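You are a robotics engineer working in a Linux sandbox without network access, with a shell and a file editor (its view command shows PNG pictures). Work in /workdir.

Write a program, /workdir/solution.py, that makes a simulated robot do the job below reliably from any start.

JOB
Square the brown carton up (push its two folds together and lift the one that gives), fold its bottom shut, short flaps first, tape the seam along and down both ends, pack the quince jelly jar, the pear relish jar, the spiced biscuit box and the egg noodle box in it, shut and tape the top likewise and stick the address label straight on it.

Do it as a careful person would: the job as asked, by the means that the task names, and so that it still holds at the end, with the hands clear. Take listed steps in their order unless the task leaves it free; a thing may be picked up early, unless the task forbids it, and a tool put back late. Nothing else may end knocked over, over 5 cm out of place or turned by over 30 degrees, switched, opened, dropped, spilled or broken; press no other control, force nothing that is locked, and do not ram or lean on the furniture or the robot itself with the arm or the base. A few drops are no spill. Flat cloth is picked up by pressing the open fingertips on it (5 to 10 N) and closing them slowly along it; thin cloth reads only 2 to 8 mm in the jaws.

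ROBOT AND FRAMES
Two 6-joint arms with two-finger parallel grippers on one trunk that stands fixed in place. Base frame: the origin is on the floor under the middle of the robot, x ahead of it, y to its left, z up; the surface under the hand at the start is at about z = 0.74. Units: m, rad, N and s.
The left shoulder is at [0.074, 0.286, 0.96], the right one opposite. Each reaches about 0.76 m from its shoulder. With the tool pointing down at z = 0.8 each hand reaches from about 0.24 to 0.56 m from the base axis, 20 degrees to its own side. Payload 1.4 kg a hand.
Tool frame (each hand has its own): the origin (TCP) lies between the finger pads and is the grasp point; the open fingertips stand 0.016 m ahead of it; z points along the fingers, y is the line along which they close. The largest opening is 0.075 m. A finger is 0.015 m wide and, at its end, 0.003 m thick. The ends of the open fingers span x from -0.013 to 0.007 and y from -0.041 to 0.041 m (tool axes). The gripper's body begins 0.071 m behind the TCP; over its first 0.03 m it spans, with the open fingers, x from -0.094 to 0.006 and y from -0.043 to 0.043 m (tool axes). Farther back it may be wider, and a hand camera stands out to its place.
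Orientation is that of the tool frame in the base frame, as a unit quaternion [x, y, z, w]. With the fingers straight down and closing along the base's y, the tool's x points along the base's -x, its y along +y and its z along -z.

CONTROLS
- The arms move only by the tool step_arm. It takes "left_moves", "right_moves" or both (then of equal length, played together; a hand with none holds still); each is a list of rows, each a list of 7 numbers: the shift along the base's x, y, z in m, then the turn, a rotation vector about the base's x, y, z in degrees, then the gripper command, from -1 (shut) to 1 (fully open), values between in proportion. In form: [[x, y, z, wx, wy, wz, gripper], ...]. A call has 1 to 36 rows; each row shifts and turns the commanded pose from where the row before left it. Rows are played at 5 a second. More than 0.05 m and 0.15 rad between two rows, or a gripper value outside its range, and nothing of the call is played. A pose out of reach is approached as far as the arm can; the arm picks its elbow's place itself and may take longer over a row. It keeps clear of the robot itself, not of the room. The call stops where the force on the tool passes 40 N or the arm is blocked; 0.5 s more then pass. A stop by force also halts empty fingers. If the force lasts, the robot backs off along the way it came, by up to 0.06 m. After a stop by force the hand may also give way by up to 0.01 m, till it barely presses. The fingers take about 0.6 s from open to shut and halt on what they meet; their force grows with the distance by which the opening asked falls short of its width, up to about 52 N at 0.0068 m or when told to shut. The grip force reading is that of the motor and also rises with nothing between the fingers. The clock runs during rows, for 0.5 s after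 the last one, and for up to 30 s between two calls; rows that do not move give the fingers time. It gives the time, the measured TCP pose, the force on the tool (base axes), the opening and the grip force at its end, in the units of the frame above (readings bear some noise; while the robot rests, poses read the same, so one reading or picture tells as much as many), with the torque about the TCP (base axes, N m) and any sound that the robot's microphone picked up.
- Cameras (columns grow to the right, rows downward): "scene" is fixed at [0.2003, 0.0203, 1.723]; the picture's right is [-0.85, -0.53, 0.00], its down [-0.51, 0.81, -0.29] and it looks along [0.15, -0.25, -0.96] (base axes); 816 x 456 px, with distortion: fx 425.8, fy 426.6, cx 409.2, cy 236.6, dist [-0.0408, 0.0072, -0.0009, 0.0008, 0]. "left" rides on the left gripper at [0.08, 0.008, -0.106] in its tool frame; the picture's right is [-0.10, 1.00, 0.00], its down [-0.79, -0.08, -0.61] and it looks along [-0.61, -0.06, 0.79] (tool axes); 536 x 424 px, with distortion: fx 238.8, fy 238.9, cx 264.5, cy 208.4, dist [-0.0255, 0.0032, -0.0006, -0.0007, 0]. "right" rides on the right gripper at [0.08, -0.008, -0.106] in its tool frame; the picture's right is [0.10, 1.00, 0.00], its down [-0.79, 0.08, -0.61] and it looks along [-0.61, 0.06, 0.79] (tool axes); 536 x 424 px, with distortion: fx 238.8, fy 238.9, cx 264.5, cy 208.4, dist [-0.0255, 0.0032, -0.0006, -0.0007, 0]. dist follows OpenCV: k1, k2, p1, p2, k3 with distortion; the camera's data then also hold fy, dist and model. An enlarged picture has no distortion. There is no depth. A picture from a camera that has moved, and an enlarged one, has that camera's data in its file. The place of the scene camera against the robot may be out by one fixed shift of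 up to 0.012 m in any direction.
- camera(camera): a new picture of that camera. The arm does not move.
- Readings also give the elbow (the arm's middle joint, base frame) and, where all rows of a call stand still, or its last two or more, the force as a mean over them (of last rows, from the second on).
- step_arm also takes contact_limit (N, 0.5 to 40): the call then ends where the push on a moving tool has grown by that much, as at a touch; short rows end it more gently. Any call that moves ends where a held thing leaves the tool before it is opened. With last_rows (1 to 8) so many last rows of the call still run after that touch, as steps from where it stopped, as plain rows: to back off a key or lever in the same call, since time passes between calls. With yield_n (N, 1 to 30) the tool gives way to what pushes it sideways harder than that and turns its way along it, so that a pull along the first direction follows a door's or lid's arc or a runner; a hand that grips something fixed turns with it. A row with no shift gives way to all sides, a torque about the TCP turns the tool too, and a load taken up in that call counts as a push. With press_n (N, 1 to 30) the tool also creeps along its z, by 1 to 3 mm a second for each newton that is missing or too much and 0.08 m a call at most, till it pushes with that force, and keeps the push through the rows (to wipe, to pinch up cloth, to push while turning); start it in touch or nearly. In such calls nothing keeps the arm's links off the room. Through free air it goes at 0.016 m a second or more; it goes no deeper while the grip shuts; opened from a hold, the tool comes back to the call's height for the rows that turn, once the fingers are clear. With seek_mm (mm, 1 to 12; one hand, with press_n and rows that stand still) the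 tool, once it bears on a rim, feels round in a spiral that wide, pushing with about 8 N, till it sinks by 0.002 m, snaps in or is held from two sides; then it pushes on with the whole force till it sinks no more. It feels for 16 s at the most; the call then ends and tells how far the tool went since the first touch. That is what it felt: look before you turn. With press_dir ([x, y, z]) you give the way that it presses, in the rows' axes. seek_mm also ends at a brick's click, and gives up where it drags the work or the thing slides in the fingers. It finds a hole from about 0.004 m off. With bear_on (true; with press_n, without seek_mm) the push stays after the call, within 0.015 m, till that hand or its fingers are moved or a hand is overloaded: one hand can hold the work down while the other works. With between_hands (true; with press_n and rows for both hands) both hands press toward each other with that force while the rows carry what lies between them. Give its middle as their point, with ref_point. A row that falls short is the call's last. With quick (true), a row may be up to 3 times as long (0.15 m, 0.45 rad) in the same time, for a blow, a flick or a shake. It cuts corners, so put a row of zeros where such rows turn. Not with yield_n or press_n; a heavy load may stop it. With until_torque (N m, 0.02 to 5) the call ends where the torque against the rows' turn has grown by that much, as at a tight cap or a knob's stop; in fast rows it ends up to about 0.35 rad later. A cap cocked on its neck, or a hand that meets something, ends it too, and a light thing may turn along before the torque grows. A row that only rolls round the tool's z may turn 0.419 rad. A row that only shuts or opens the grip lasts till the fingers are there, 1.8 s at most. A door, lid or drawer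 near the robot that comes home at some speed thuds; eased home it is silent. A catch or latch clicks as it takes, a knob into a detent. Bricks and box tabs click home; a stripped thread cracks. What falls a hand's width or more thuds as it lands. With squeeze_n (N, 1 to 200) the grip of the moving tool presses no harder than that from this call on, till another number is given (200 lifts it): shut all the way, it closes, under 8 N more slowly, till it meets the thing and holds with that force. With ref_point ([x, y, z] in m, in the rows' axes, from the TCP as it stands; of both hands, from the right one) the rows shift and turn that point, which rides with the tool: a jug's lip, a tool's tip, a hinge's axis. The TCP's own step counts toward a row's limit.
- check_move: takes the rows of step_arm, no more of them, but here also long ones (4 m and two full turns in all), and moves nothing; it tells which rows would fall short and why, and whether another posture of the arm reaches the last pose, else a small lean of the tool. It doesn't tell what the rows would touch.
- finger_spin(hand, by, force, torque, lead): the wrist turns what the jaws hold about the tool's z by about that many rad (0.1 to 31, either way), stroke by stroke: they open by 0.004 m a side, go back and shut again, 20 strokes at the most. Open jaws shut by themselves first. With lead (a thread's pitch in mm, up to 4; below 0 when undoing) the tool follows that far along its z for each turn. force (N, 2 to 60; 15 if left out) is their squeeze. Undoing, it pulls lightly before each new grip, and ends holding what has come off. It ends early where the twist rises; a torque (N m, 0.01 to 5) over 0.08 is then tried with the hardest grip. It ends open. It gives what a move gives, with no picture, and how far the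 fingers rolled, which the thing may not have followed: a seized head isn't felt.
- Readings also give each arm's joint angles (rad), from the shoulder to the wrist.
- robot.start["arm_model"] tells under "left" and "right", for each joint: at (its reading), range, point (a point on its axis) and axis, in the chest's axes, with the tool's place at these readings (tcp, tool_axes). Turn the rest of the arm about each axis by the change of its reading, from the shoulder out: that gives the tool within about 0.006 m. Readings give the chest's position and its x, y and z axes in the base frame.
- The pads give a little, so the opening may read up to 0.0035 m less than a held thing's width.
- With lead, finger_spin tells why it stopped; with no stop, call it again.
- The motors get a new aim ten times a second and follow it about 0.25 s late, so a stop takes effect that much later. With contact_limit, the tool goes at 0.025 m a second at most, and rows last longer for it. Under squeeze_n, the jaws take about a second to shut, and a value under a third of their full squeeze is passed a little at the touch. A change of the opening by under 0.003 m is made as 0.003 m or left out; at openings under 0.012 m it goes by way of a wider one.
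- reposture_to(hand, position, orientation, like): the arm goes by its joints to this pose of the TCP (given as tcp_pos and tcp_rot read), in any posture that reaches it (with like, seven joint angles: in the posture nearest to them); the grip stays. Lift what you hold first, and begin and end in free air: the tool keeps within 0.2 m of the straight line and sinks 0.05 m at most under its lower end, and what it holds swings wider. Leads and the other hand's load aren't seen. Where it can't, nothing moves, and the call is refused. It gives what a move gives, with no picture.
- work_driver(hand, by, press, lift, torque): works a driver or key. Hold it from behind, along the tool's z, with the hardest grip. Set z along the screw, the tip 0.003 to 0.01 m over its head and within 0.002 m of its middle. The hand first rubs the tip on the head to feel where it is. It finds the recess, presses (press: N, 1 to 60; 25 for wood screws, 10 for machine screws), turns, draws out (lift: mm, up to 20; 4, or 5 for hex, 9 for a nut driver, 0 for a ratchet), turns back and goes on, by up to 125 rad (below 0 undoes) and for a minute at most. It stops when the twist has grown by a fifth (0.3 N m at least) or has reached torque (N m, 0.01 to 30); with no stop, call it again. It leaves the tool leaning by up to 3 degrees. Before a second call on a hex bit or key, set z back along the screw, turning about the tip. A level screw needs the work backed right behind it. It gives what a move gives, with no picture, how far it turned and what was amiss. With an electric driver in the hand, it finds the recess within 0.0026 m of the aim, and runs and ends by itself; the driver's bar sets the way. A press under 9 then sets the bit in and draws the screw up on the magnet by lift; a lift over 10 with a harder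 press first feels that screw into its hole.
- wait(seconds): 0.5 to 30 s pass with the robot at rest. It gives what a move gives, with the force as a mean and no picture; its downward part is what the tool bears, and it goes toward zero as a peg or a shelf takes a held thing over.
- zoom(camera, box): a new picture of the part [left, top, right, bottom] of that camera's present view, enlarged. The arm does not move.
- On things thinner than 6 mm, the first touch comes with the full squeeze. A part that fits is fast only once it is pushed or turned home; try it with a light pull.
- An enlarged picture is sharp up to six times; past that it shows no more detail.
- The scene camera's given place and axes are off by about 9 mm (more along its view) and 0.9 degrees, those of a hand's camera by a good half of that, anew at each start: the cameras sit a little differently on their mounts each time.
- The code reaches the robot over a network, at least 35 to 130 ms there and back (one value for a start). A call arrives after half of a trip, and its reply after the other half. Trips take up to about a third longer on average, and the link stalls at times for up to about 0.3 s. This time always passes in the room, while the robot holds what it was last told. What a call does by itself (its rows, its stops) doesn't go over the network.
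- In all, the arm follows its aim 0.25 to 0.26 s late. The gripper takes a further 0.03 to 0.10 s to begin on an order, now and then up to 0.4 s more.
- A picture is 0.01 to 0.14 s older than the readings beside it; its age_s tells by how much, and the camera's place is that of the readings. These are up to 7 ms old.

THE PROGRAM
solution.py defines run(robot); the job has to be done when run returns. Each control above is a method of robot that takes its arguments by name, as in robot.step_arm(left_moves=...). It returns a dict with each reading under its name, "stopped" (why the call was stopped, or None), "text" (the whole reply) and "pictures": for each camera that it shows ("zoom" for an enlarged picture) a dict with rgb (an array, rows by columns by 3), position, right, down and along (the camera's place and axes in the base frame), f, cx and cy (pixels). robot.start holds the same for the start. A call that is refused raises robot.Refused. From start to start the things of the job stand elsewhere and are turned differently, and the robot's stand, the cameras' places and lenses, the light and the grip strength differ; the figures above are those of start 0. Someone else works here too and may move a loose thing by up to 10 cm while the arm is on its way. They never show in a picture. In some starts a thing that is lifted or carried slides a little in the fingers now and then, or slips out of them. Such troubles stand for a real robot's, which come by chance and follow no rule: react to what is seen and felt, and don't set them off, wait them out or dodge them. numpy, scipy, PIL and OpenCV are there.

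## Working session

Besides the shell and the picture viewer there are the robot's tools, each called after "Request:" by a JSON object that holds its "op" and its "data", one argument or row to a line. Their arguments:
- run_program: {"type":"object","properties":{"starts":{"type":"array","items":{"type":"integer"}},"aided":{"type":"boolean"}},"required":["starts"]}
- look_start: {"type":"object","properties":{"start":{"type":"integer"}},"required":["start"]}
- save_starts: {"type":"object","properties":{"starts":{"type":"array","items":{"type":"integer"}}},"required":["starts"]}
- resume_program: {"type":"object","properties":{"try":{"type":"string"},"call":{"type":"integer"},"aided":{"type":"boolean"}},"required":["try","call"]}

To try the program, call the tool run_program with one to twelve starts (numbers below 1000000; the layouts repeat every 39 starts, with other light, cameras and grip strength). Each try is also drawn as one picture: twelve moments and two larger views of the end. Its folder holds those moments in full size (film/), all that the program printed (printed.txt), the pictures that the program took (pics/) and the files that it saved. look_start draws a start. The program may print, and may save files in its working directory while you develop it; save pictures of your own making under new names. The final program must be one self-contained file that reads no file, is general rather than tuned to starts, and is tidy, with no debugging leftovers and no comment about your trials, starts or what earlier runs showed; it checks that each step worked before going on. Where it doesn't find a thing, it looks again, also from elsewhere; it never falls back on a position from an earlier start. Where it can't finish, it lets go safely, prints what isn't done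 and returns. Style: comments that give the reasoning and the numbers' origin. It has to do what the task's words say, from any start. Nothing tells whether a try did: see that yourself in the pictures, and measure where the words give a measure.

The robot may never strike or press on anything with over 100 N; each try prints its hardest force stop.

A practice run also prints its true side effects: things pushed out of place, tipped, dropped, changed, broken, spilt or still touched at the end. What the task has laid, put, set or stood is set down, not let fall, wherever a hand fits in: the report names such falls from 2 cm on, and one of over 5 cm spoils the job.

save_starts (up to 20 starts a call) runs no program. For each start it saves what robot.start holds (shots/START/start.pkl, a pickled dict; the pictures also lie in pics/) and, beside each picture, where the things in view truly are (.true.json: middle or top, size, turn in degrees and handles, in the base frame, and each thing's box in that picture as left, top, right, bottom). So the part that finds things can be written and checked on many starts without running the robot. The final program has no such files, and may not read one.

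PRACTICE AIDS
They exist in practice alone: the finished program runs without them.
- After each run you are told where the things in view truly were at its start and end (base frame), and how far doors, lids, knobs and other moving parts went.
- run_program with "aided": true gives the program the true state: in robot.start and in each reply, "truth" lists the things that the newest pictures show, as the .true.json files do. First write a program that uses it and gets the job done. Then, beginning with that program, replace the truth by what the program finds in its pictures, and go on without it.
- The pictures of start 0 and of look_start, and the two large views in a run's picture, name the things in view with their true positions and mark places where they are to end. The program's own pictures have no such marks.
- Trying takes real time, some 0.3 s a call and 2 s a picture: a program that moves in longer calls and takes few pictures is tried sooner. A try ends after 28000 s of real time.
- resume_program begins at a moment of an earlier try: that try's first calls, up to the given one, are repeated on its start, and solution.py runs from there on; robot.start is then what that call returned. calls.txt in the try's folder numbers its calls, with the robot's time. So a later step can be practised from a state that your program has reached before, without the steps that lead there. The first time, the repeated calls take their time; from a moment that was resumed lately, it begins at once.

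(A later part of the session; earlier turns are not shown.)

View /workdir/view/a.jpg

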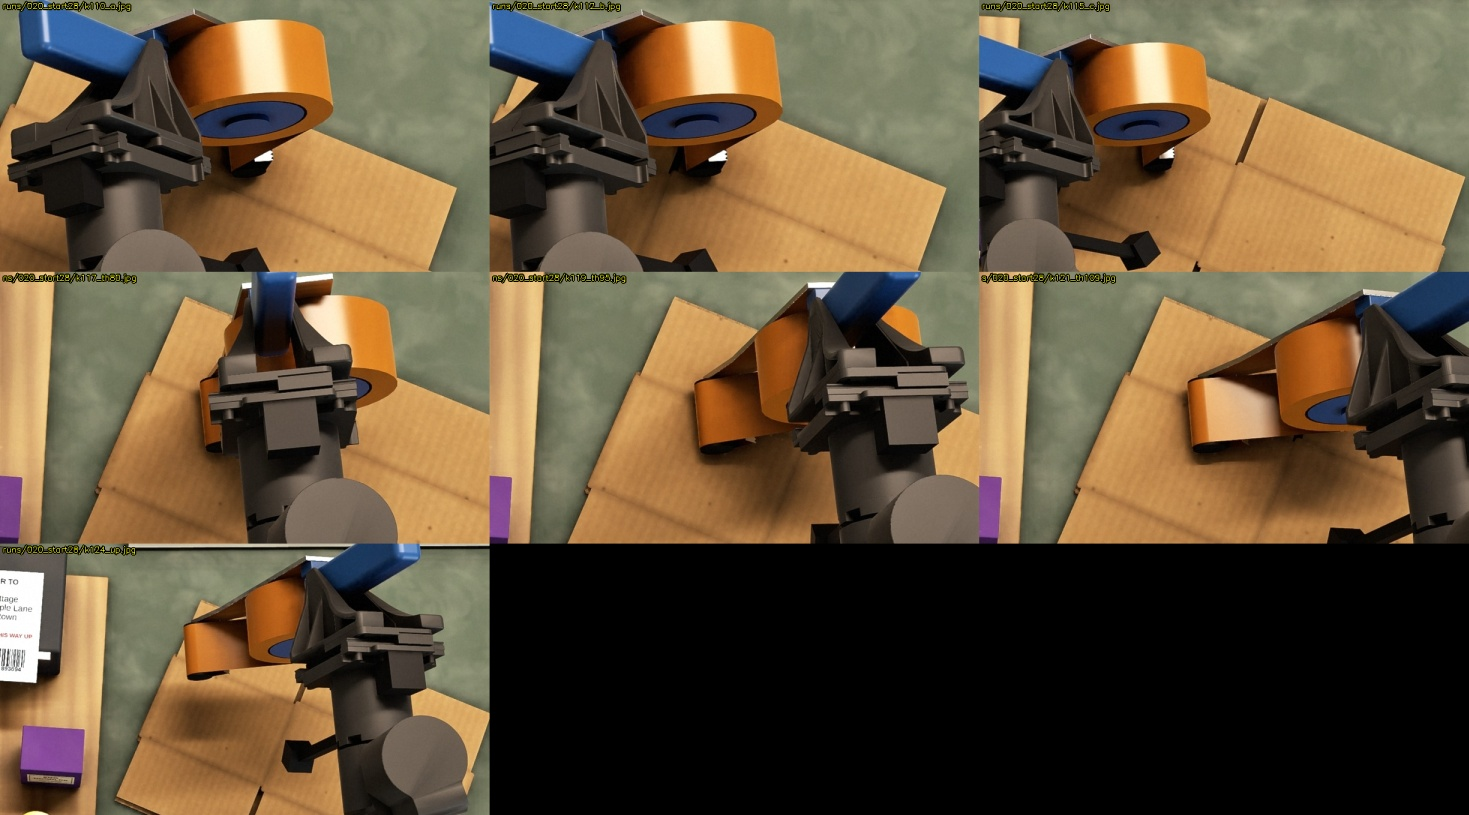

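```bash
cd /workdir; ls; wc -l src/*.py exp/*.py tools/*.py; cat mk.sh
```

```text
__pycache__
exp
mk.sh
pics
runs
shots
solution.py
src
start0
tools
view
  169 src/a_math.py
  232 src/b_rig.py
  190 src/c_calib.py
  164 src/dev0.py
   58 src/dev1.py
  108 src/z_dev.py
   37 exp/e1.py
   21 exp/e10.py
   35 exp/e2.py
   21 exp/e3.py
   29 exp/e4.py
   24 exp/e5.py
   29 exp/e6.py
   26 exp/e7.py
   31 exp/e8.py
    8 exp/e9.py
   10 exp/gun0.py
   41 tools/ba.py
   74 tools/ba2.py
   40 tools/ba3.py
   48 tools/dry.py
   31 tools/fitbody.py
   17 tools/fitk.py
   15 tools/fk.py
   32 tools/gunsearch.py
    5 tools/lib.py
   15 tools/mont.py
   27 tools/t_cal.py
 1537 total
#!/bin/bash
# mk.sh exp/file.py : library + dev harness + experiment -> solution.py
cd /workdir; cat src/[a-y]_*.py src/z_dev.py "$@" > solution.py; python3 -m py_compile solution.py && echo built
```

```bash
cd /workdir; cat src/a_math.py src/b_rig.py
```

```text
import math

import cv2
import numpy as np
from scipy.optimize import least_squares
from scipy.spatial.transform import Rotation

X, Y, Z = np.eye(3)
TABLE = 0.74
BOARD = TABLE + 0.008  # top of the two wooden boards


class Trouble(Exception):
    """A step cannot be done; the text says which."""


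# ---------------------------------------------------------------- geometry

def vec(*values):
    return np.array(values, float)


def norm(v):
    return float(np.linalg.norm(v))


def unit(v):
    return np.asarray(v, float) / np.linalg.norm(v)


def cross(a, b):
    return np.array([a[1] * b[2] - a[2] * b[1], a[2] * b[0] - a[0] * b[2], a[0] * b[1] - a[1] * b[0]])


def turn(rotvec):
    return cv2.Rodrigues(np.asarray(rotvec, float))[0]


def rot(axis, degrees):
    return turn(unit(axis) * math.radians(degrees))


def rotvec(R):
    return Rotation.from_matrix(R).as_rotvec()


def cos(degrees):
    return math.cos(math.radians(degrees))


def sin(degrees):
    return math.sin(math.radians(degrees))


def heading(v):
    return math.degrees(math.atan2(v[1], v[0]))


def wrap(degrees, period=360):
    return (degrees + period / 2) % period - period / 2


def axes(z, x=None, y=None):
    """Right-handed axes with this z, and x or y as near as can be to the given one."""
    z = unit(z)
    if x is None:
        x = cross(y, z)
    x = unit(x - z * np.dot(x, z))
    return np.column_stack([x, cross(z, x), z])


class Pose:
    """A frame: origin p and axes R. pose @ pose chains frames, pose @ points places points."""

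    def __init__(self, p=(0, 0, 0), R=np.eye(3)):
        self.p, self.R = np.array(p, float), np.array(R, float)

    def __matmul__(self, other):
        if isinstance(other, Pose):
            return Pose(self.p + self.R @ other.p, self.R @ other.R)
        return self.p + np.asarray(other, float) @ self.R.T

    def __add__(self, shift):
        return Pose(self.p + shift, self.R)

    def __sub__(self, shift):
        return Pose(self.p - shift, self.R)

    def inv(self):
        return Pose(-self.p @ self.R, self.R.T)

    def toward(self, other, share):
        return Pose(self.p + share * (other.p - self.p), turn(share * rotvec(other.R @ self.R.T)) @ self.R)

    def turned(self, R, about):
        return Pose(about + R @ (self.p - about), R @ self.R)


# ---------------------------------------------------------------- arm model
# Lengths and joint ranges are those of robot.start["arm_model"], whose third joint is fixed
# and left out here. side is +1 for the right arm and -1 for the left, its mirror image.

RANGE = np.array([[-2.583, 3.019], [-1.536, 2.059], [0.035, 3.054],
                  [-1.536, 1.536], [0.035, 3.107], [-2.059, 2.059]])
UPPER_ARM, FOREARM, WRIST = vec(0, 0, 0.264), vec(-0.06, 0, 0.245), vec(0, 0, 0.074)
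HAND = vec(0.044, 0, 0.1664)  # from the fifth joint to the TCP, tool axes
TIP = vec(-0.003, 0, 0.016)  # middle of the fingers' ends, tool axes


def chain(side, q):
    """A point on each joint's axis, the axes, and the tool's pose."""
    R = turn(side * q[0] * Z)
    at = vec(0.06, -0.3 * side, 0.96)
    points, spins = [at], [side * Z]
    at = at + 0.02 * R[:, 0]
    for angle, link in zip(q[1:4], (UPPER_ARM, FOREARM, WRIST)):
        points.append(at)
        spins.append(R[:, 1])
        R = R @ turn(angle * Y)
        at = at + R @ link
    spins.append(side * R[:, 0])
    R = R @ turn(side * (q[4] - math.pi / 2) * X)
    spins.append(side * R[:, 2])
    R = R @ turn(side * q[5] * Z)
    return np.array(points + [at, at]), np.array(spins), Pose(at + R @ HAND, R)


def forward(side, q):
    return chain(side, q)[2]


def inverse(side, pose):
    """The joint angles of a tool pose (elbow up), or None beyond the arm's length."""
    w = pose.p - pose.R @ HAND - vec(0.06, -0.3 * side, 0.96)
    azimuth = math.atan2(w[1], w[0])
    R = turn(-azimuth * Z) @ pose.R
    pitch = math.atan2(R[0, 2], R[2, 2])
    out = math.hypot(w[0], w[1]) - 0.02 - WRIST[2] * math.sin(pitch)
    up = w[2] - WRIST[2] * math.cos(pitch)
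    a, b = UPPER_ARM[2], math.hypot(FOREARM[0], FOREARM[2])
    bend = (out * out + up * up - a * a - b * b) / (2 * a * b)
    if abs(bend) > 1:
        return None
    bend = math.acos(bend)
    q2 = math.atan2(out, up) - math.atan2(b * math.sin(bend), a + b * math.cos(bend))
    q3 = bend + math.atan2(-FOREARM[0], FOREARM[2])
    level = vec(math.cos(pitch), 0, -math.sin(pitch))
    return vec(side * azimuth, q2, q3, wrap(pitch - q2 - q3, 2 * math.pi),
               math.acos(min(1, max(-1, side * R[1, 2]))),
               side * math.atan2(cross(level, R[:, 0]) @ R[:, 2], level @ R[:, 0]))


def joint_torques(side, q, loads):
    """Torques at the joints of forces given as (point in tool axes, force in base axes)."""
    points, spins, tool = chain(side, q)
    torques = np.zeros(6)
    for at, force in loads:
        torques += (spins * np.cross(tool @ at - points, force)).sum(1)
    return torques


def own_weight(side, q):
    """Torques of the arm's weight, from rough link masses (kg) at the links' middles."""
    points, spins, tool = chain(side, q)
    middles = [*(points[1:4] + points[2:5]) / 2, points[4], tool @ vec(-0.035, 0, -0.09)]
    torques = np.zeros(6)
    for last, (mass, at) in enumerate(zip((1.4, 1.0, 0.46, 0.35, 0.65), middles), 2):
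        torques[:last] += (spins * np.cross(at - points, -9.81 * mass * Z)).sum(1)[:last]
    return torques


# ---------------------------------------------------------------- driving the arms
# Each joint is a spring between its aim and its reading, with dry friction. These figures
# follow from how far the readings trail the aims under known loads. Leading the aim by
# torque / stiffness makes a hand rest where it is wanted and push with a chosen force.

STIFFNESS = vec(80, 80, 80, 10, 10, 10)  # N m / rad
FRICTION = vec(0.35, 0.75, 0.55, 0.06, 0.065, 0.047)  # N m
FLEX = np.radians([0.05, 0.05, 0.08, 0.45, 0.45, 0.45])  # rad / N m, beyond what the motors read
PLAY = math.radians(0.26)  # slack of the first joint; weight takes up that of the others
WIDEST = 0.075


class Arm:
    """One arm. Poses and joint angles are true ones unless their name says read or aim."""

    def __init__(self, name):
        self.name, self.side = name, 1 if name == "right" else -1
        self.offset = np.zeros(6)  # true minus read joint angles, found by calibrate()
        self.mount = None  # the hand camera in tool axes
        self.carried = []  # weight of what is held, as loads for joint_torques
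        self.lead, self.trim, self.slack = np.zeros(6), np.zeros(6), 0.0
        self.aim = self.goal = self.grip = None

    def take_reading(self, reply):
        self.read = np.delete(np.array(reply[self.name + "_joint angles"], float), 2)
        self.read_pose = Pose(reply[self.name + "_tcp_pos"],
                              Rotation.from_quat(reply[self.name + "_tcp_rot"]).as_matrix())
        self.width = reply[self.name + "_gripper_width"]

    def sag(self, q):
        weight = own_weight(self.side, q) + joint_torques(self.side, q, self.carried)
        return FLEX * weight + vec(self.slack, 0, 0, 0, 0, 0)

    @property
    def q(self):
        return self.read + self.offset + self.sag(self.read) - FLEX * self.strain()

    @property
    def pose(self):
        return forward(self.side, self.q)

    @property
    def tip(self):
        return self.pose @ TIP

    @property
    def target(self):
        return forward(self.side, self.goal)

    def forget_aim(self):
        """After a stop the robot aims at where it stands."""
        self.aim = self.read_pose
        self.lead, self.trim, self.push = np.zeros(6), np.zeros(6), np.zeros(6)
        self.goal = self.q

    def room(self, q):
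        """How far (rad) the nearest joint is from its end."""
        if q is None:
            return -9.0
        return min((q - self.offset - RANGE[:, 0]).min(), (RANGE[:, 1] - q + self.offset).min())

    def solve(self, pose):
        q = inverse(self.side, pose)
        if self.room(q) < -0.03:
            raise Trouble(f"the {self.name} hand cannot reach {np.round(pose.p, 2)}")
        return q

    def line(self, *poses, step=0.025, rows=1):
        """Joint angles, one set a row, along straight lines through the poses."""
        path, start = [], self.target
        for end in poses:
            count = math.ceil(max(rows, norm(end.p - start.p) / step, norm(rotvec(end.R @ start.R.T)) / (4 * step)))
            path += [self.solve(start.toward(end, k / count)) for k in range(1, count + 1)]
            start = end
        return path

    def aim_for(self, q, push):
        """The aim that brings the joints to q while they exert the torques push."""
        moved = q - self.goal
        self.lead = np.clip(self.lead + 3 * moved, -FRICTION / STIFFNESS, FRICTION / STIFFNESS)
        self.slack = float(np.clip(self.slack - moved[0], -PLAY, PLAY))
        self.goal, self.push = q, push
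        torques = push - joint_torques(self.side, q, self.carried)
        aim = q - self.offset - self.sag(q) + torques / STIFFNESS + FLEX * push + self.lead + self.trim
        aim = np.clip(aim, RANGE[:, 0] + 0.004, RANGE[:, 1] - 0.004)
        aim[2] = max(aim[2], 0.27)  # short of the stretched elbow, where two postures meet
        return forward(self.side, aim)

    def strain(self):
        """Torques that the joints exert on what the hand touches, from how far they trail."""
        aimed = inverse(self.side, self.aim)
        trail = np.zeros(6) if aimed is None else aimed - self.read - self.lead - self.trim
        return trail * STIFFNESS + joint_torques(self.side, self.read, self.carried)

    def felt(self, at=TIP):
        """The force that the hand exerts at a point given in tool axes."""
        points, spins, tool = chain(self.side, self.q)
        levers = np.cross(spins, tool @ at - points)
        return np.linalg.lstsq(levers / FRICTION[:, None], self.strain() / FRICTION, rcond=None)[0]


class Rig:
    """The robot: plays paths of true joint angles and takes pictures with true camera poses."""

    def __init__(self, robot):
        self.robot = robot
        self.left, self.right = self.arms = Arm("left"), Arm("right")
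        for arm in self.arms:
            arm.take_reading(robot.start)
            arm.forget_aim()
            arm.grip = WIDEST
            arm.mount = arm.read_pose.inv() @ View(robot.start["pictures"][arm.name]).pose
        self.scene = View(robot.start["pictures"]["scene"]).pose
        self.scene_error = Pose()

    def play(self, paths, forces=None, grips=None, **options):
        """Play {arm: path} together; False if the robot stopped on the way.

        forces maps an arm to the (point in tool axes, force) that it exerts at the path's end,
        or to a list of these, one a row. grips maps an arm to its opening (m) at the end."""
        count = max(map(len, paths.values()))
        tracks = {}
        for arm, path in paths.items():
            force, push0, grip0 = (forces or {}).get(arm), arm.push, arm.grip
            arm.grip = (grips or {}).get(arm, grip0)
            tracks[arm] = [(arm.aim, grip0)]
            for k in range(count):
                q, share = path[min(k, len(path) - 1)], (k + 1) / count
                if isinstance(force, list):
                    push = joint_torques(arm.side, q, [force[min(k, len(force) - 1)]])
                else:
                    push = (1 - share) * push0 + share * joint_torques(arm.side, q, [force] if force else [])
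                tracks[arm].append((arm.aim_for(q, push), grip0 + share * (arm.grip - grip0)))
            arm.aim = tracks[arm][-1][0]
        rows = {arm: [] for arm in paths}
        for k in range(count):
            steps = {arm: (t[k + 1][0].p - t[k][0].p, rotvec(t[k + 1][0].R @ t[k][0].R.T))
                     for arm, t in tracks.items()}
            # A row may be 0.05 m and 0.15 rad long at the most.
            parts = max(1 + int(max(norm(shift) / 0.048, norm(spin) / 0.145)) for shift, spin in steps.values())
            for arm, (shift, spin) in steps.items():
                grip = min(1.0, max(-1.0, 2 * tracks[arm][k + 1][1] / WIDEST - 1))
                rows[arm] += [[*(shift / parts).tolist(), *np.degrees(spin / parts).tolist(), float(grip)]] * parts
        for first in range(0, len(next(iter(rows.values()))), 36):
            moves = {arm.name + "_moves": r[first:first + 36] for arm, r in rows.items()}
            reply = self.reply = self.robot.step_arm(**moves, **options)
            for arm in self.arms:
                arm.take_reading(reply)
            if reply["stopped"] or "out of reach" in reply["text"]:
                for arm in paths:
                    arm.forget_aim()
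                return False
        return True

    def move(self, arm, *poses, force=None, grip=None, step=0.025, rows=1, **options):
        """Straight lines of one hand; force is exerted at the fingertips."""
        return self.play({arm: arm.line(*poses, step=step, rows=rows)},
                         None if force is None else {arm: (TIP, force)},
                         None if grip is None else {arm: grip}, **options)

    def settle(self, *arms):
        """In free air, work off what friction has left between the goal and the hand."""
        for _ in range(3):
            off = [arm for arm in arms if norm(arm.pose.p - arm.target.p) > 0.0012]
            if not off:
                return
            for arm in off:
                arm.trim = np.clip(arm.trim + arm.goal - arm.q, -0.04, 0.04)
            self.play({arm: [arm.goal] * 2 for arm in off})

    def look(self, arm=None, box=None):
        """A picture by a hand's camera or, with no arm, the scene's; enlarged if box is given."""
        name = arm.name if arm else "scene"
        if box is None:
            reply = self.robot.camera(camera=name)
        else:
            reply, name = self.robot.zoom(camera=name, box=[int(round(b)) for b in box]), "zoom"
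        view = View(reply["pictures"][name], arm)
        if arm:
            view.pose = arm.pose @ arm.mount
        else:
            view.pose = self.scene_error @ view.pose
        return view


def joint_line(side, start, end, step=0.035):
    """Joint angles, one set a row, on the straight way in joint space; eased at both ends."""
    probes = [forward(side, start + (end - start) * k / 8) for k in range(9)]
    length = sum(max(norm(a.p - b.p), norm(rotvec(a.R @ b.R.T)) / 3.6) for a, b in zip(probes, probes[1:]))
    count = math.ceil(length / step) + 2
    speeds = np.minimum(1, np.minimum(np.arange(count) + 1, count - np.arange(count)) / 2.5)
    return [start + (end - start) * share for share in np.cumsum(speeds) / speeds.sum()]


# ---------------------------------------------------------------- pictures

class View:
    """A picture with its camera's pose (x right, y down, z along) and lens."""

    def __init__(self, picture, arm=None):
        self.rgb, self.arm = np.ascontiguousarray(picture["rgb"]), arm
        U, _, W = np.linalg.svd(np.column_stack([picture["right"], picture["down"], picture["along"]]))
        self.pose = Pose(picture["position"], U @ W)
        self.f = picture["f"]
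        self.K = np.array([[self.f, 0, picture["cx"]], [0, picture.get("fy", self.f), picture["cy"]], [0, 0, 1]])
        self.dist = np.array(picture.get("dist", np.zeros(5)), float)
        self.size = self.rgb.shape[1::-1]
        if arm:
            self.q, self.width = arm.q - arm.offset, arm.width

    def project(self, points):
        """Pixels of base-frame points; far outside the picture for points that it cannot show."""
        c = (np.asarray(points, float) - self.pose.p) @ self.pose.R
        x, y = c[..., 0] / np.maximum(c[..., 2], 1e-3), c[..., 1] / np.maximum(c[..., 2], 1e-3)
        k1, k2, p1, p2, k3 = self.dist
        r2 = np.minimum(x * x + y * y, 3.0)  # the lens model holds within the field of view only
        radial = 1 + r2 * (k1 + r2 * (k2 + r2 * k3))
        xc, yc = np.clip(x, -2, 2), np.clip(y, -2, 2)
        u = x * radial + 2 * p1 * xc * yc + p2 * (r2 + 2 * xc * xc)
        v = y * radial + 2 * p2 * xc * yc + p1 * (r2 + 2 * yc * yc)
        return np.stack([self.K[0, 0] * u + self.K[0, 2], self.K[1, 1] * v + self.K[1, 2]], -1)

    def sight(self, pixels):
        """Lines of sight through pixels in the camera's axes, with z = 1."""
        flat = cv2.undistortPoints(np.asarray(pixels, float).reshape(-1, 1, 2), self.K, self.dist).reshape(-1, 2)
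        return np.column_stack([flat, np.ones(len(flat))])

    def on_level(self, pixels, z):
        rays = self.sight(pixels) @ self.pose.R.T
        return self.pose.p + rays * ((z - self.pose.p[2]) / rays[:, 2])[:, None]
```

```bash
cd /workdir; cat src/c_calib.py src/z_dev.py exp/gun0.py exp/e10.py tools/dry.py tools/lib.py
```

```text
# ---------------------------------------------------------------- calibration
# The joints' zeros are out by a few degrees, which puts a hand some 2 cm off. Pictures of the
# table from a few postures of each arm pin them down, and the three cameras' mounts as well.

# Outline of the open gripper in its own camera's picture, with a margin.
OWN_GRIPPER = np.array([[200, 155], [45, 285], [40, 350], [100, 424], [450, 424], [495, 335], [455, 265],
                        [340, 150], [305, 175], [305, 295], [225, 295], [235, 175]])


def features(view):
    """Lines of sight, RootSIFT descriptors and colours of a picture's features."""
    grey = cv2.cvtColor(view.rgb, cv2.COLOR_RGB2GRAY)
    grey = (255 * (grey / 255) ** 0.7).astype(np.uint8)  # lifts the faint pattern of the table
    mask = np.full(grey.shape, 255, np.uint8)
    if view.arm:
        cv2.fillPoly(mask, [OWN_GRIPPER], 0)
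    sift = cv2.SIFT_create(2500, contrastThreshold=0.01, enable_precise_upscale=True)
    keys, words = sift.detectAndCompute(grey, mask)
    pixels = np.array([k.pt for k in keys])
    column, row = pixels.astype(int).T
    return view.sight(pixels), np.sqrt(words / words.sum(1, keepdims=True)), cv2.blur(view.rgb, (5, 5))[row, column]


def pair_up(words_a, words_b):
    """Indices of features that are each other's clearly best match."""
    alike = words_a @ words_b.T
    best = alike.argmax(1)
    second, first = np.sqrt(np.maximum(2 - 2 * np.partition(alike, -2, axis=1)[:, -2:], 0)).T
    good = (first < 0.8 * second) & (alike.argmax(0)[best] == np.arange(len(best)))
    return np.nonzero(good)[0], best[good]


class Survey:
    """Bundle adjustment of the views.

    Unknowns: for each arm 6 joint offsets and the shift and turn of its camera (12 each), the
    shift and turn of the scene camera (6), and 6 small joint errors for each view."""

    def __init__(self, views):
        self.views = views
        self.given = [view.pose for view in views]
        self.x = np.zeros(30 + 6 * len(views))
        # Spreads: from the stated errors of joints and mounts, and the joints' play.
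        arm = [0.04] * 6 + [0.003] * 3 + [0.005] * 3
        self.spread = np.array(arm * 2 + [0.008] * 3 + [0.012] * 3 + [0.002] * 6 * len(views))
        self.sights, words, self.colours = zip(*map(features, views))
        pairs = [(i, j, *pair_up(words[i], words[j])) for i in range(len(views)) for j in range(i)]
        self.matches = np.array([(i, a, j, b) for i, j, As, Bs in pairs if len(As) >= 10 for a, b in zip(As, Bs)])

    def cameras(self, x):
        """Camera places, axes, and the derivatives of their shifts and turns by x."""
        places, frames, slopes = [], [], np.zeros((len(self.views), 6, len(x)))
        for k, view in enumerate(self.views):
            if view.arm:
                at, own = 6 + 6 * view.arm.side, 30 + 6 * k
                points, spins, tool = chain(view.arm.side, view.q + x[at:at + 6] + x[own:own + 6])
                pose = tool @ self.shifted(view.arm.mount, x[at + 6:at + 12])
                joints = np.hstack([np.cross(spins, pose.p - points), spins]).T
                slopes[k, :, at:at + 6] = slopes[k, :, own:own + 6] = joints
                slopes[k, :, at + 6:at + 12] = np.kron(np.eye(2), tool.R)
            else:
                pose = self.shifted(self.given[k], x[24:30])
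                slopes[k, :, 24:30] = np.eye(6)
            places.append(pose.p)
            frames.append(pose.R)
        return np.array(places), np.array(frames), slopes

    @staticmethod
    def shifted(pose, by):
        return Pose(pose.p + by[:3], turn(by[3:]) @ pose.R)

    def rough(self):
        """Fit the joint offsets so that matched lines of sight meet; keep the matches that do."""
        i, a, j, b = self.matches.T
        sight_a, sight_b = (np.array([unit(self.sights[v][k]) for v, k in zip(vs, ks)]) for vs, ks in ((i, a), (j, b)))
        free = np.r_[0:6, 12:18]

        def misses(offsets):
            self.x[free] = offsets
            places, frames, _ = self.cameras(self.x)
            ray_a, ray_b = np.einsum("nij,nj->ni", frames[i], sight_a), np.einsum("nij,nj->ni", frames[j], sight_b)
            base = places[j] - places[i]
            side_a, side_b = np.cross(base, ray_a), np.cross(base, ray_b)
            return 240 * (side_a * ray_b).sum(1) / np.sqrt((side_a ** 2 + side_b ** 2).sum(1) + 1e-9)

        offsets = np.zeros(12)
        for pixels in (15, 6, 3):
            offsets = least_squares(lambda o: np.r_[misses(o), o / 0.03], offsets, loss="cauchy", f_scale=pixels).x
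        self.matches = self.matches[np.abs(misses(offsets)) < 7]

    def tracks(self):
        """Groups of (view, feature) that show one and the same point."""
        group = {}
        for i, a, j, b in self.matches.tolist():
            one, other = group.setdefault((i, a), [(i, a)]), group.setdefault((j, b), [(j, b)])
            if not {v for v, _ in one} & {v for v, _ in other}:
                one += other
                group.update((seen, one) for seen in other)
        return [t for t in {id(t): t for t in group.values()}.values() if len(t) >= 3]

    def adjust(self):
        """Gauss-Newton on the pixel errors; returns how many features fit in each view."""
        tracks = self.tracks()
        view, point = np.array([(v, n) for n, t in enumerate(tracks) for v, _ in t]).T
        sight = np.array([self.sights[v][k] for t in tracks for v, k in t])
        focal = np.array([v.f for v in self.views])[view]
        # Points on the green table, or on the tan boards and flat carton, have a known height.
        red, green, _ = np.array([np.mean([self.colours[v][k] for v, k in t], 0) for t in tracks]).T
        level = np.where(red > 1.15 * green, BOARD + 0.0015, TABLE)
        level_spread = np.where(red > 1.15 * green, 0.003, 0.002)

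        def summed(values):
            total = np.zeros((len(tracks),) + values.shape[1:])
            np.add.at(total, point, values)
            return total

        places, frames, _ = self.cameras(self.x)
        rays = np.einsum("nij,nj->ni", frames[view], sight / np.linalg.norm(sight, axis=1)[:, None])
        across = np.eye(3) - rays[:, :, None] * rays[:, None, :]
        P = np.linalg.solve(summed(across) + 1e-9 * np.eye(3), summed(across @ places[view][:, :, None]))[..., 0]
        for pixels in (8, 8, 5, 5, 3, 3, 2, 2, 1.5, 1, 1, 1, 0.7, 0.7, 0.7, 0.7):
            places, frames, slopes = self.cameras(self.x)
            away = P[point] - places[view]
            c = np.einsum("nji,nj->ni", frames[view], away)
            error = (c[:, :2] / c[:, 2:] - sight[:, :2]) * focal[:, None]
            size = np.linalg.norm(error, axis=1)
            weight = (c[:, 2] > 0.05) / (1 + (size / pixels) ** 2) / 0.4 ** 2  # features are good to 0.4 px
            lens = np.concatenate([np.broadcast_to(np.eye(2), (len(c), 2, 2)), -(c[:, :2] / c[:, 2:])[..., None]], 2)
            by_point = lens @ frames[view].transpose(0, 2, 1) * (focal / c[:, 2])[:, None, None]
            by_camera = np.concatenate([-by_point, np.cross(by_point, away[:, None])], 2)
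            H_point = summed(np.einsum("n,nai,naj->nij", weight, by_point, by_point)) + 10 * np.eye(3)
            g_point = summed(np.einsum("n,nai,na->ni", weight, by_point, error))
            if pixels <= 1:
                height = P[:, 2] - level
                flat = (np.abs(height) < 0.012) & (P[:, 0] > 0.22) & (P[:, 0] < 0.9) & (np.abs(P[:, 1]) < 0.8)
                pull = flat / (level_spread ** 2 + height ** 2)
                H_point[:, 2, 2] += pull
                g_point[:, 2] += pull * height
            by_x = np.einsum("nai,nij->naj", by_camera, slopes[view]) * np.sqrt(weight)[:, None, None]
            mixed = summed(np.einsum("nai,naj->nij", by_point * np.sqrt(weight)[:, None, None], by_x))
            solved = np.linalg.solve(H_point, mixed)
            by_x = by_x.reshape(-1, len(self.x))
            H = by_x.T @ by_x - np.tensordot(mixed, solved, ((0, 1), (0, 1))) + np.diag(self.spread ** -2)
            g = (by_x.T @ (error * np.sqrt(weight)[:, None]).ravel() - np.einsum("tij,ti->j", solved, g_point)
                 + self.x / self.spread ** 2)
            step = -np.linalg.solve(H, g)
            P -= np.linalg.solve(H_point, g_point[..., None])[..., 0] + solved @ step
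            self.x += step
        self.doubt = np.linalg.inv(H)
        self.points = P[summed(size < 1) >= 3]
        return np.bincount(view[size < 1], minlength=len(self.views))

    def apply(self, rig):
        places, frames, _ = self.cameras(self.x)
        for view, given, place, frame in zip(self.views, self.given, places, frames):
            view.pose = Pose(place, frame)
            if not view.arm:
                rig.scene_error = view.pose @ given.inv()
        for arm in rig.arms:
            at = 6 + 6 * arm.side
            arm.offset, arm.mount = self.x[at:at + 6].copy(), self.shifted(arm.mount, self.x[at + 6:at + 12])
            arm.goal = arm.goal + arm.offset


# Postures (degrees) for the survey, the same for both arms: every joint takes a wide range of
# angles, the table stays in view, and the hand keeps 0.09 m above the tallest thing on it.
SURVEY = np.radians([[-25, -20, 120, 60, 60, -80], [30, 35, 75, 80, 115, -65], [55, 25, 105, 75, 135, -100],
                     [60, 0, 135, 10, 135, -55], [55, 45, 50, 80, 120, 35], [30, 15, 90, 80, 110, 90],
                     [-10, 5, 130, 15, 35, 85], [-35, 25, 105, 80, 50, 70]])
PARKED = np.radians([-55, -10, 100, 75, 90, 0])  # out to the side, clear of the work and of the scene camera


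def calibrate(rig):
    """Find the joint offsets and camera mounts; returns the views with their true poses."""
    rig.play({arm: joint_line(arm.side, arm.goal, PARKED) for arm in rig.arms})
    views = [rig.look()]
    for arm in rig.arms:
        for q in SURVEY:
            rig.play({arm: joint_line(arm.side, arm.goal, q, step=0.04) + [q]})
            views.append(rig.look(arm))
        rig.play({arm: joint_line(arm.side, arm.goal, PARKED)})
    survey = Survey(views)
    survey.rough()
    fitting = survey.adjust()
    print("calibration:", fitting, np.degrees(survey.x[:6]).round(2), np.degrees(survey.x[12:18]).round(2))
    survey.apply(rig)
    rig.landmarks = survey.points
    return views


# ================================================================ dev harness
import json, os, pickle, sys, types, traceback, time
np.set_printoptions(precision=4, suppress=True, linewidth=170)
DRY = False
DOWN = np.diag([-1., 1, -1])


class Proxy:
    def __init__(s, robot):
        s.r, s.start, s.n, s.T, s.t, s.Refused = robot, robot.start, 0, {}, robot.start['time_s'], robot.Refused
        s.note(robot.start)

    def note(s, rep):
        s.now = {x['name'].replace('brown carton ', ''): x for x in rep.get('truth') or []}
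        s.T.update(s.now); s.t = rep.get('time_s', s.t)

    def __getattr__(s, name):
        def call(**kw):
            rep = getattr(s.r, name)(**kw); s.n += 1; s.note(rep)
            t = rep['text']
            if rep.get('stopped'): print(f'   [{s.n}] STOP', rep['stopped'][:150])
            if 'out of reach' in t and name == 'step_arm':
                i = t.index('out of reach'); print(f'   [{s.n}] SHORT', t[max(0, i - 12):i + 170].replace('\n', ' '))
            for l in t.split('\n'):
                if any(k in l for k in ('sound', 'heard', 'thud', 'click', 'microphone')): print(f'   [{s.n}] SOUND', l[:150])
            return rep
        return call


def _register():
    m = sys.modules.setdefault('sol', types.ModuleType('sol'))
    for k, v in list(globals().items()):
        if isinstance(v, type) and v.__module__ in (__name__, 'builtins', 'sol') and k not in dir(__builtins__):
            v.__module__ = 'sol'; setattr(m, k, v)


def ck(name, rig, st=None):
    _register(); r = rig.robot; rig.robot = None
    pickle.dump((rig, st, r.n, r.T), open(f'ck_{name}.pkl', 'wb')); rig.robot = r
    print(f'== ck {name} call {r.n} t={r.t}')


def begin(robot, path=None):
    global PX
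    PX = Proxy(robot); _register()
    if path and robot.start['time_s'] > 0:
        rig, st, PX.n, T = pickle.load(open('/workdir/runs/' + path, 'rb')); rig.robot = PX; PX.T = {**T, **PX.T}
        return rig, st
    return Rig(PX), None


def tg(name):
    x = PX.now.get(name)
    return x and {k: x[k] for k in x if k in ('centre', 'yaw', 'tilt', 'handles', 'foot_top_z', 'now')}


def tr(tag=''):
    s = f'{tag} [{PX.n}]'; x = PX.now.get('brown carton')
    if x: s += f" C={x['centre']} yaw={x['yaw']} tilt={x['tilt']}"
    for n, x in sorted(PX.now.items()):
        if 'now' in x: s += f" {''.join(w[0] for w in n.split())}={x['now']:.0f}"
    print(s)


def show(arm, tag='', at=TIP):
    print(f'{tag} [{PX.n}] {arm.name[0]} p={arm.pose.p} err={np.round(1000 * (arm.pose.p - arm.target.p), 1)} '
          f'rerr={np.degrees(rotvec(arm.pose.R @ arm.target.R.T)).round(1)} F={arm.felt(at).round(1)} w={arm.width}')


def jgo(rig, arm, pose, grip=None, **kw):
    return rig.play({arm: joint_line(arm.side, arm.goal, arm.solve(pose), **kw)}, grips=None if grip is None else {arm: grip})


def zoom_at(rig, p, half, arm=None, tag=None):
    v = View(PX.start['pictures'][arm.name if arm else 'scene']) if not hasattr(rig, 'proto') else rig.proto[arm.name if arm else 'scene']
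    v.pose = arm.pose @ arm.mount if arm else rig.scene_error @ rig.scene
    u = v.project(p); hh = half * v.f / ((np.asarray(p) - v.pose.p) @ v.pose.R[:, 2]); W, H = v.size; hh = min(hh, H / 2); hw = hh * W / H
    u = np.clip(u, (hw, hh), (W - hw, H - hh))
    z = rig.look(arm, [u[0] - hw, u[1] - hh, u[0] + hw, u[1] + hh])
    if tag: keep(z, tag)
    return z


def keep(view, tag):
    cv2.imwrite(f'k{PX.n:03d}_{tag}.jpg', view.rgb[..., ::-1], [cv2.IMWRITE_JPEG_QUALITY, 92]); return view


def eye_pose(arm, eye, at):
    best = None
    for a in range(0, 360, 15):
        T = Pose(eye, axes(np.asarray(at) - eye, x=X + 0.01 * Y) @ rot(Z, a)) @ arm.mount.inv(); q = inverse(arm.side, T)
        if q is None: continue
        m = min(arm.room(q), 0.4) - 0.1 * abs(q[5])
        if best is None or m > best[0]: best = m, T
    return best[1]


def mark(view, pts, col=(255, 0, 0)):
    for u in view.project(np.array(pts)).reshape(-1, 2):
        if abs(u).max() < 5000: cv2.drawMarker(view.rgb, (int(round(u[0])), int(round(u[1]))), col, cv2.MARKER_CROSS, 9, 1)
    return view


def hand_marks(view, arm):
    w = arm.width / 2
    return mark(view, arm.pose @ np.array([[x, s * y, z] for s in (1, -1) for x, y, z in ((0.006, w, 0.015), (-0.008, w, 0.015), (0.006, w + 0.025, -0.06), (-0.096, w + 0.025, -0.06))] + [[0.085, 0, -0.125]]))
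ROLLER=vec(0.143,-0.052,0)
GUNW=5.7
def gwork(d,th):
    u=-d*cos(th)-Z*sin(th); v=-d*sin(th)+Z*cos(th)
    return np.column_stack([u,v,cross(u,v)])
def ggrasp(al,sg,u0=-0.06,w0=0): return Pose((u0,-0.0175,w0),axes(vec(sin(al),0,-cos(al)),x=sg*vec(cos(al),0,sin(al))))
def gunpose():
    g=PX.T['blue tape gun']; return Pose(g['centre'],rot(Z,g['yaw']))
def shut(rig,arm,to,rows):
    rig.play({arm:[arm.goal]*rows},grips={arm:to})
def run(robot):
    rig,gr=begin(robot,'017_start28/ck_gun.pkl'); L,R=rig.arms
    gr=ggrasp(0,1,-0.048,-0.002); at=gr.inv()@ROLLER
    R.carried=[(gr.inv()@vec(0.005,0,0),-5.2*Z)]
    def P(p,th): return Pose(p,gwork(Y,th))@Pose(-ROLLER)@gr
    def go(p,th,F=None,step=0.01,**kw):
        path=[];T0=R.target@gr.inv(); p0=T0@ROLLER; th0=math.degrees(math.atan2(-T0.R[2,0],-T0.R[1,0]))
        n=int(max(norm(p-p0)/step,abs(th-th0)/(step*300)))+1
        for k in range(1,n+1): path.append(R.solve(P(p0+(p-p0)*k/n,th0+(th-th0)*k/n)))
        rig.play({R:path},None if F is None else {R:(at,np.array(F,float))},**kw)
        print(f'[{PX.n}] th={th} want={p} roller={R.pose@at} F={R.felt(at).round(1)}')
    a=vec(0.515,-0.29,0.752)
    go(a+0.08*Z,45,step=0.025); rig.settle(R)
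    go(a+0.02*Z,45); go(a,45); go(a,45,[0,0,-9]); zoom_at(rig,a,0.1,tag='a')
    go(a+0.03*Y,45,[0,0,-9]); zoom_at(rig,a,0.1,tag='b')
    go(a+0.08*Y,45,[0,0,-9]); go(a+0.12*Y,45,[0,0,-9]); zoom_at(rig,a+0.06*Y,0.12,tag='c')
    ck('laid',rig,gr)
    for th in (80,95,109):
        go(a+0.12*Y,th,[0,0,-9]); zoom_at(rig,a+0.1*Y,0.1,tag=f'th{th}')
    go(a+0.14*Y,109,[0,0,-9])
    go(a+0.16*Y+0.06*Z,105,[0,0,0]); zoom_at(rig,a+0.1*Y,0.14,tag='up')
"""dry.py [start] : run solution.py against a kinematic mock (catches typos and reach errors)"""
import sys,pickle,runpy,os,copy,re,json,glob,numpy as np
exec(open('/workdir/tools/lib.py').read())
class Mock:
    class Refused(Exception): pass
    def __init__(s,n,ck):
        s.start=pickle.load(open(f'/workdir/shots/{n}/start.pkl','rb')); s.t=0; s.rows=0
        T={}
        for f in glob.glob(f'/workdir/shots/{n}/pics/*.true.json'):
            for x in json.load(open(f))['things']: T[x['name']]=x
        s.truth=s.start['truth']=list(T.values())
        s.pose={h:Pose(s.start[h+'_tcp_pos'],Rotation.from_quat(s.start[h+'_tcp_rot']).as_matrix()) for h in('left','right')}; s.g={'left':1,'right':1}
        if ck:
            import types; m=sys.modules.setdefault('sol',types.ModuleType('sol')); m.__getattr__=lambda k: globals().get(k) or type(k,(),{})
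            rig,_,_,T=pickle.load(open('/workdir/runs/'+ck,'rb')); del sys.modules['sol']
            s.pose={a.name:a.aim for a in rig.arms}; s.start['time_s']=s.t=1
            s.truth=s.start['truth']=list(T.values())
    def rep(s,**k):
        r=dict(s.start); r.update(stopped=None,text='',time_s=round(s.t,1),truth=s.truth)
        for h,sd in(('left',-1),('right',1)):
            q=inverse(sd,s.pose[h]); r[h+'_joint angles']=np.insert(q,2,0).tolist(); r[h+'_tcp_pos']=s.pose[h].p.tolist(); r[h+'_tcp_rot']=Rotation.from_matrix(s.pose[h].R).as_quat().tolist(); r[h+'_gripper_width']=(s.g[h]+1)*0.0375
        r.update(k); return r
    def step_arm(s,**kw):
        for h in('left','right'):
            for r in kw.get(h+'_moves',[]):
                assert norm(r[:3])<=0.05 and norm(np.radians(r[3:6]))<=0.15 and abs(r[6])<=1
                s.pose[h]=Pose(s.pose[h].p+r[:3],turn(np.radians(r[3:6]))@s.pose[h].R); s.g[h]=r[6]
        s.t+=0.5+0.2*max(len(kw.get(h+'_moves',[])) for h in('left','right')); return s.rep()
    def wait(s,seconds): s.t+=seconds; return s.rep()
    def check_move(s,**kw): return s.rep(text='every row is in reach')
    def camera(s,camera): return s.rep(pictures={camera:s.start['pictures'][camera]})
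    def zoom(s,camera,box): return s.rep(pictures={'zoom':s.start['pictures'][camera]})
src=open('/workdir/solution.py').read()
m=re.findall(r"begin\(robot, *'([^']+)'",src); ck=m[-1] if m else None
n=int(re.search(r'start(\d+)',ck).group(1))%39 if ck else int(sys.argv[1])
os.makedirs('/tmp/dry',exist_ok=True); os.chdir('/tmp/dry')
g=runpy.run_path('/workdir/solution.py'); mk=Mock(n,ck); G=g['run'].__globals__; G['DRY']=True
if not ck:
    def nocal(rig):
        rig.play({arm: G['joint_line'](arm.side, arm.goal, G['PARKED']) for arm in rig.arms}); return []
    G['calibrate']=nocal
import io,contextlib
buf=io.StringIO()
try:
    with contextlib.redirect_stdout(buf if '-v' not in sys.argv else sys.stdout): g['run'](mk)
    print('dry run ok, robot time',round(mk.t))
except Exception:
    import traceback; print(buf.getvalue()[-600:]); print(traceback.format_exc()[-900:])
import glob,sys,pickle,json,time,os
for _f in sorted(glob.glob('/workdir/src/[a-y]_*.py')): exec(compile(open(_f).read(),_f,'exec'))
np.set_printoptions(precision=4,suppress=True,linewidth=170)
import types
_m=sys.modules.setdefault('sol',types.ModuleType('sol')); _m.__getattr__=lambda k,_g=globals(): _g[k] if k in _g else type(k,(),{})
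```

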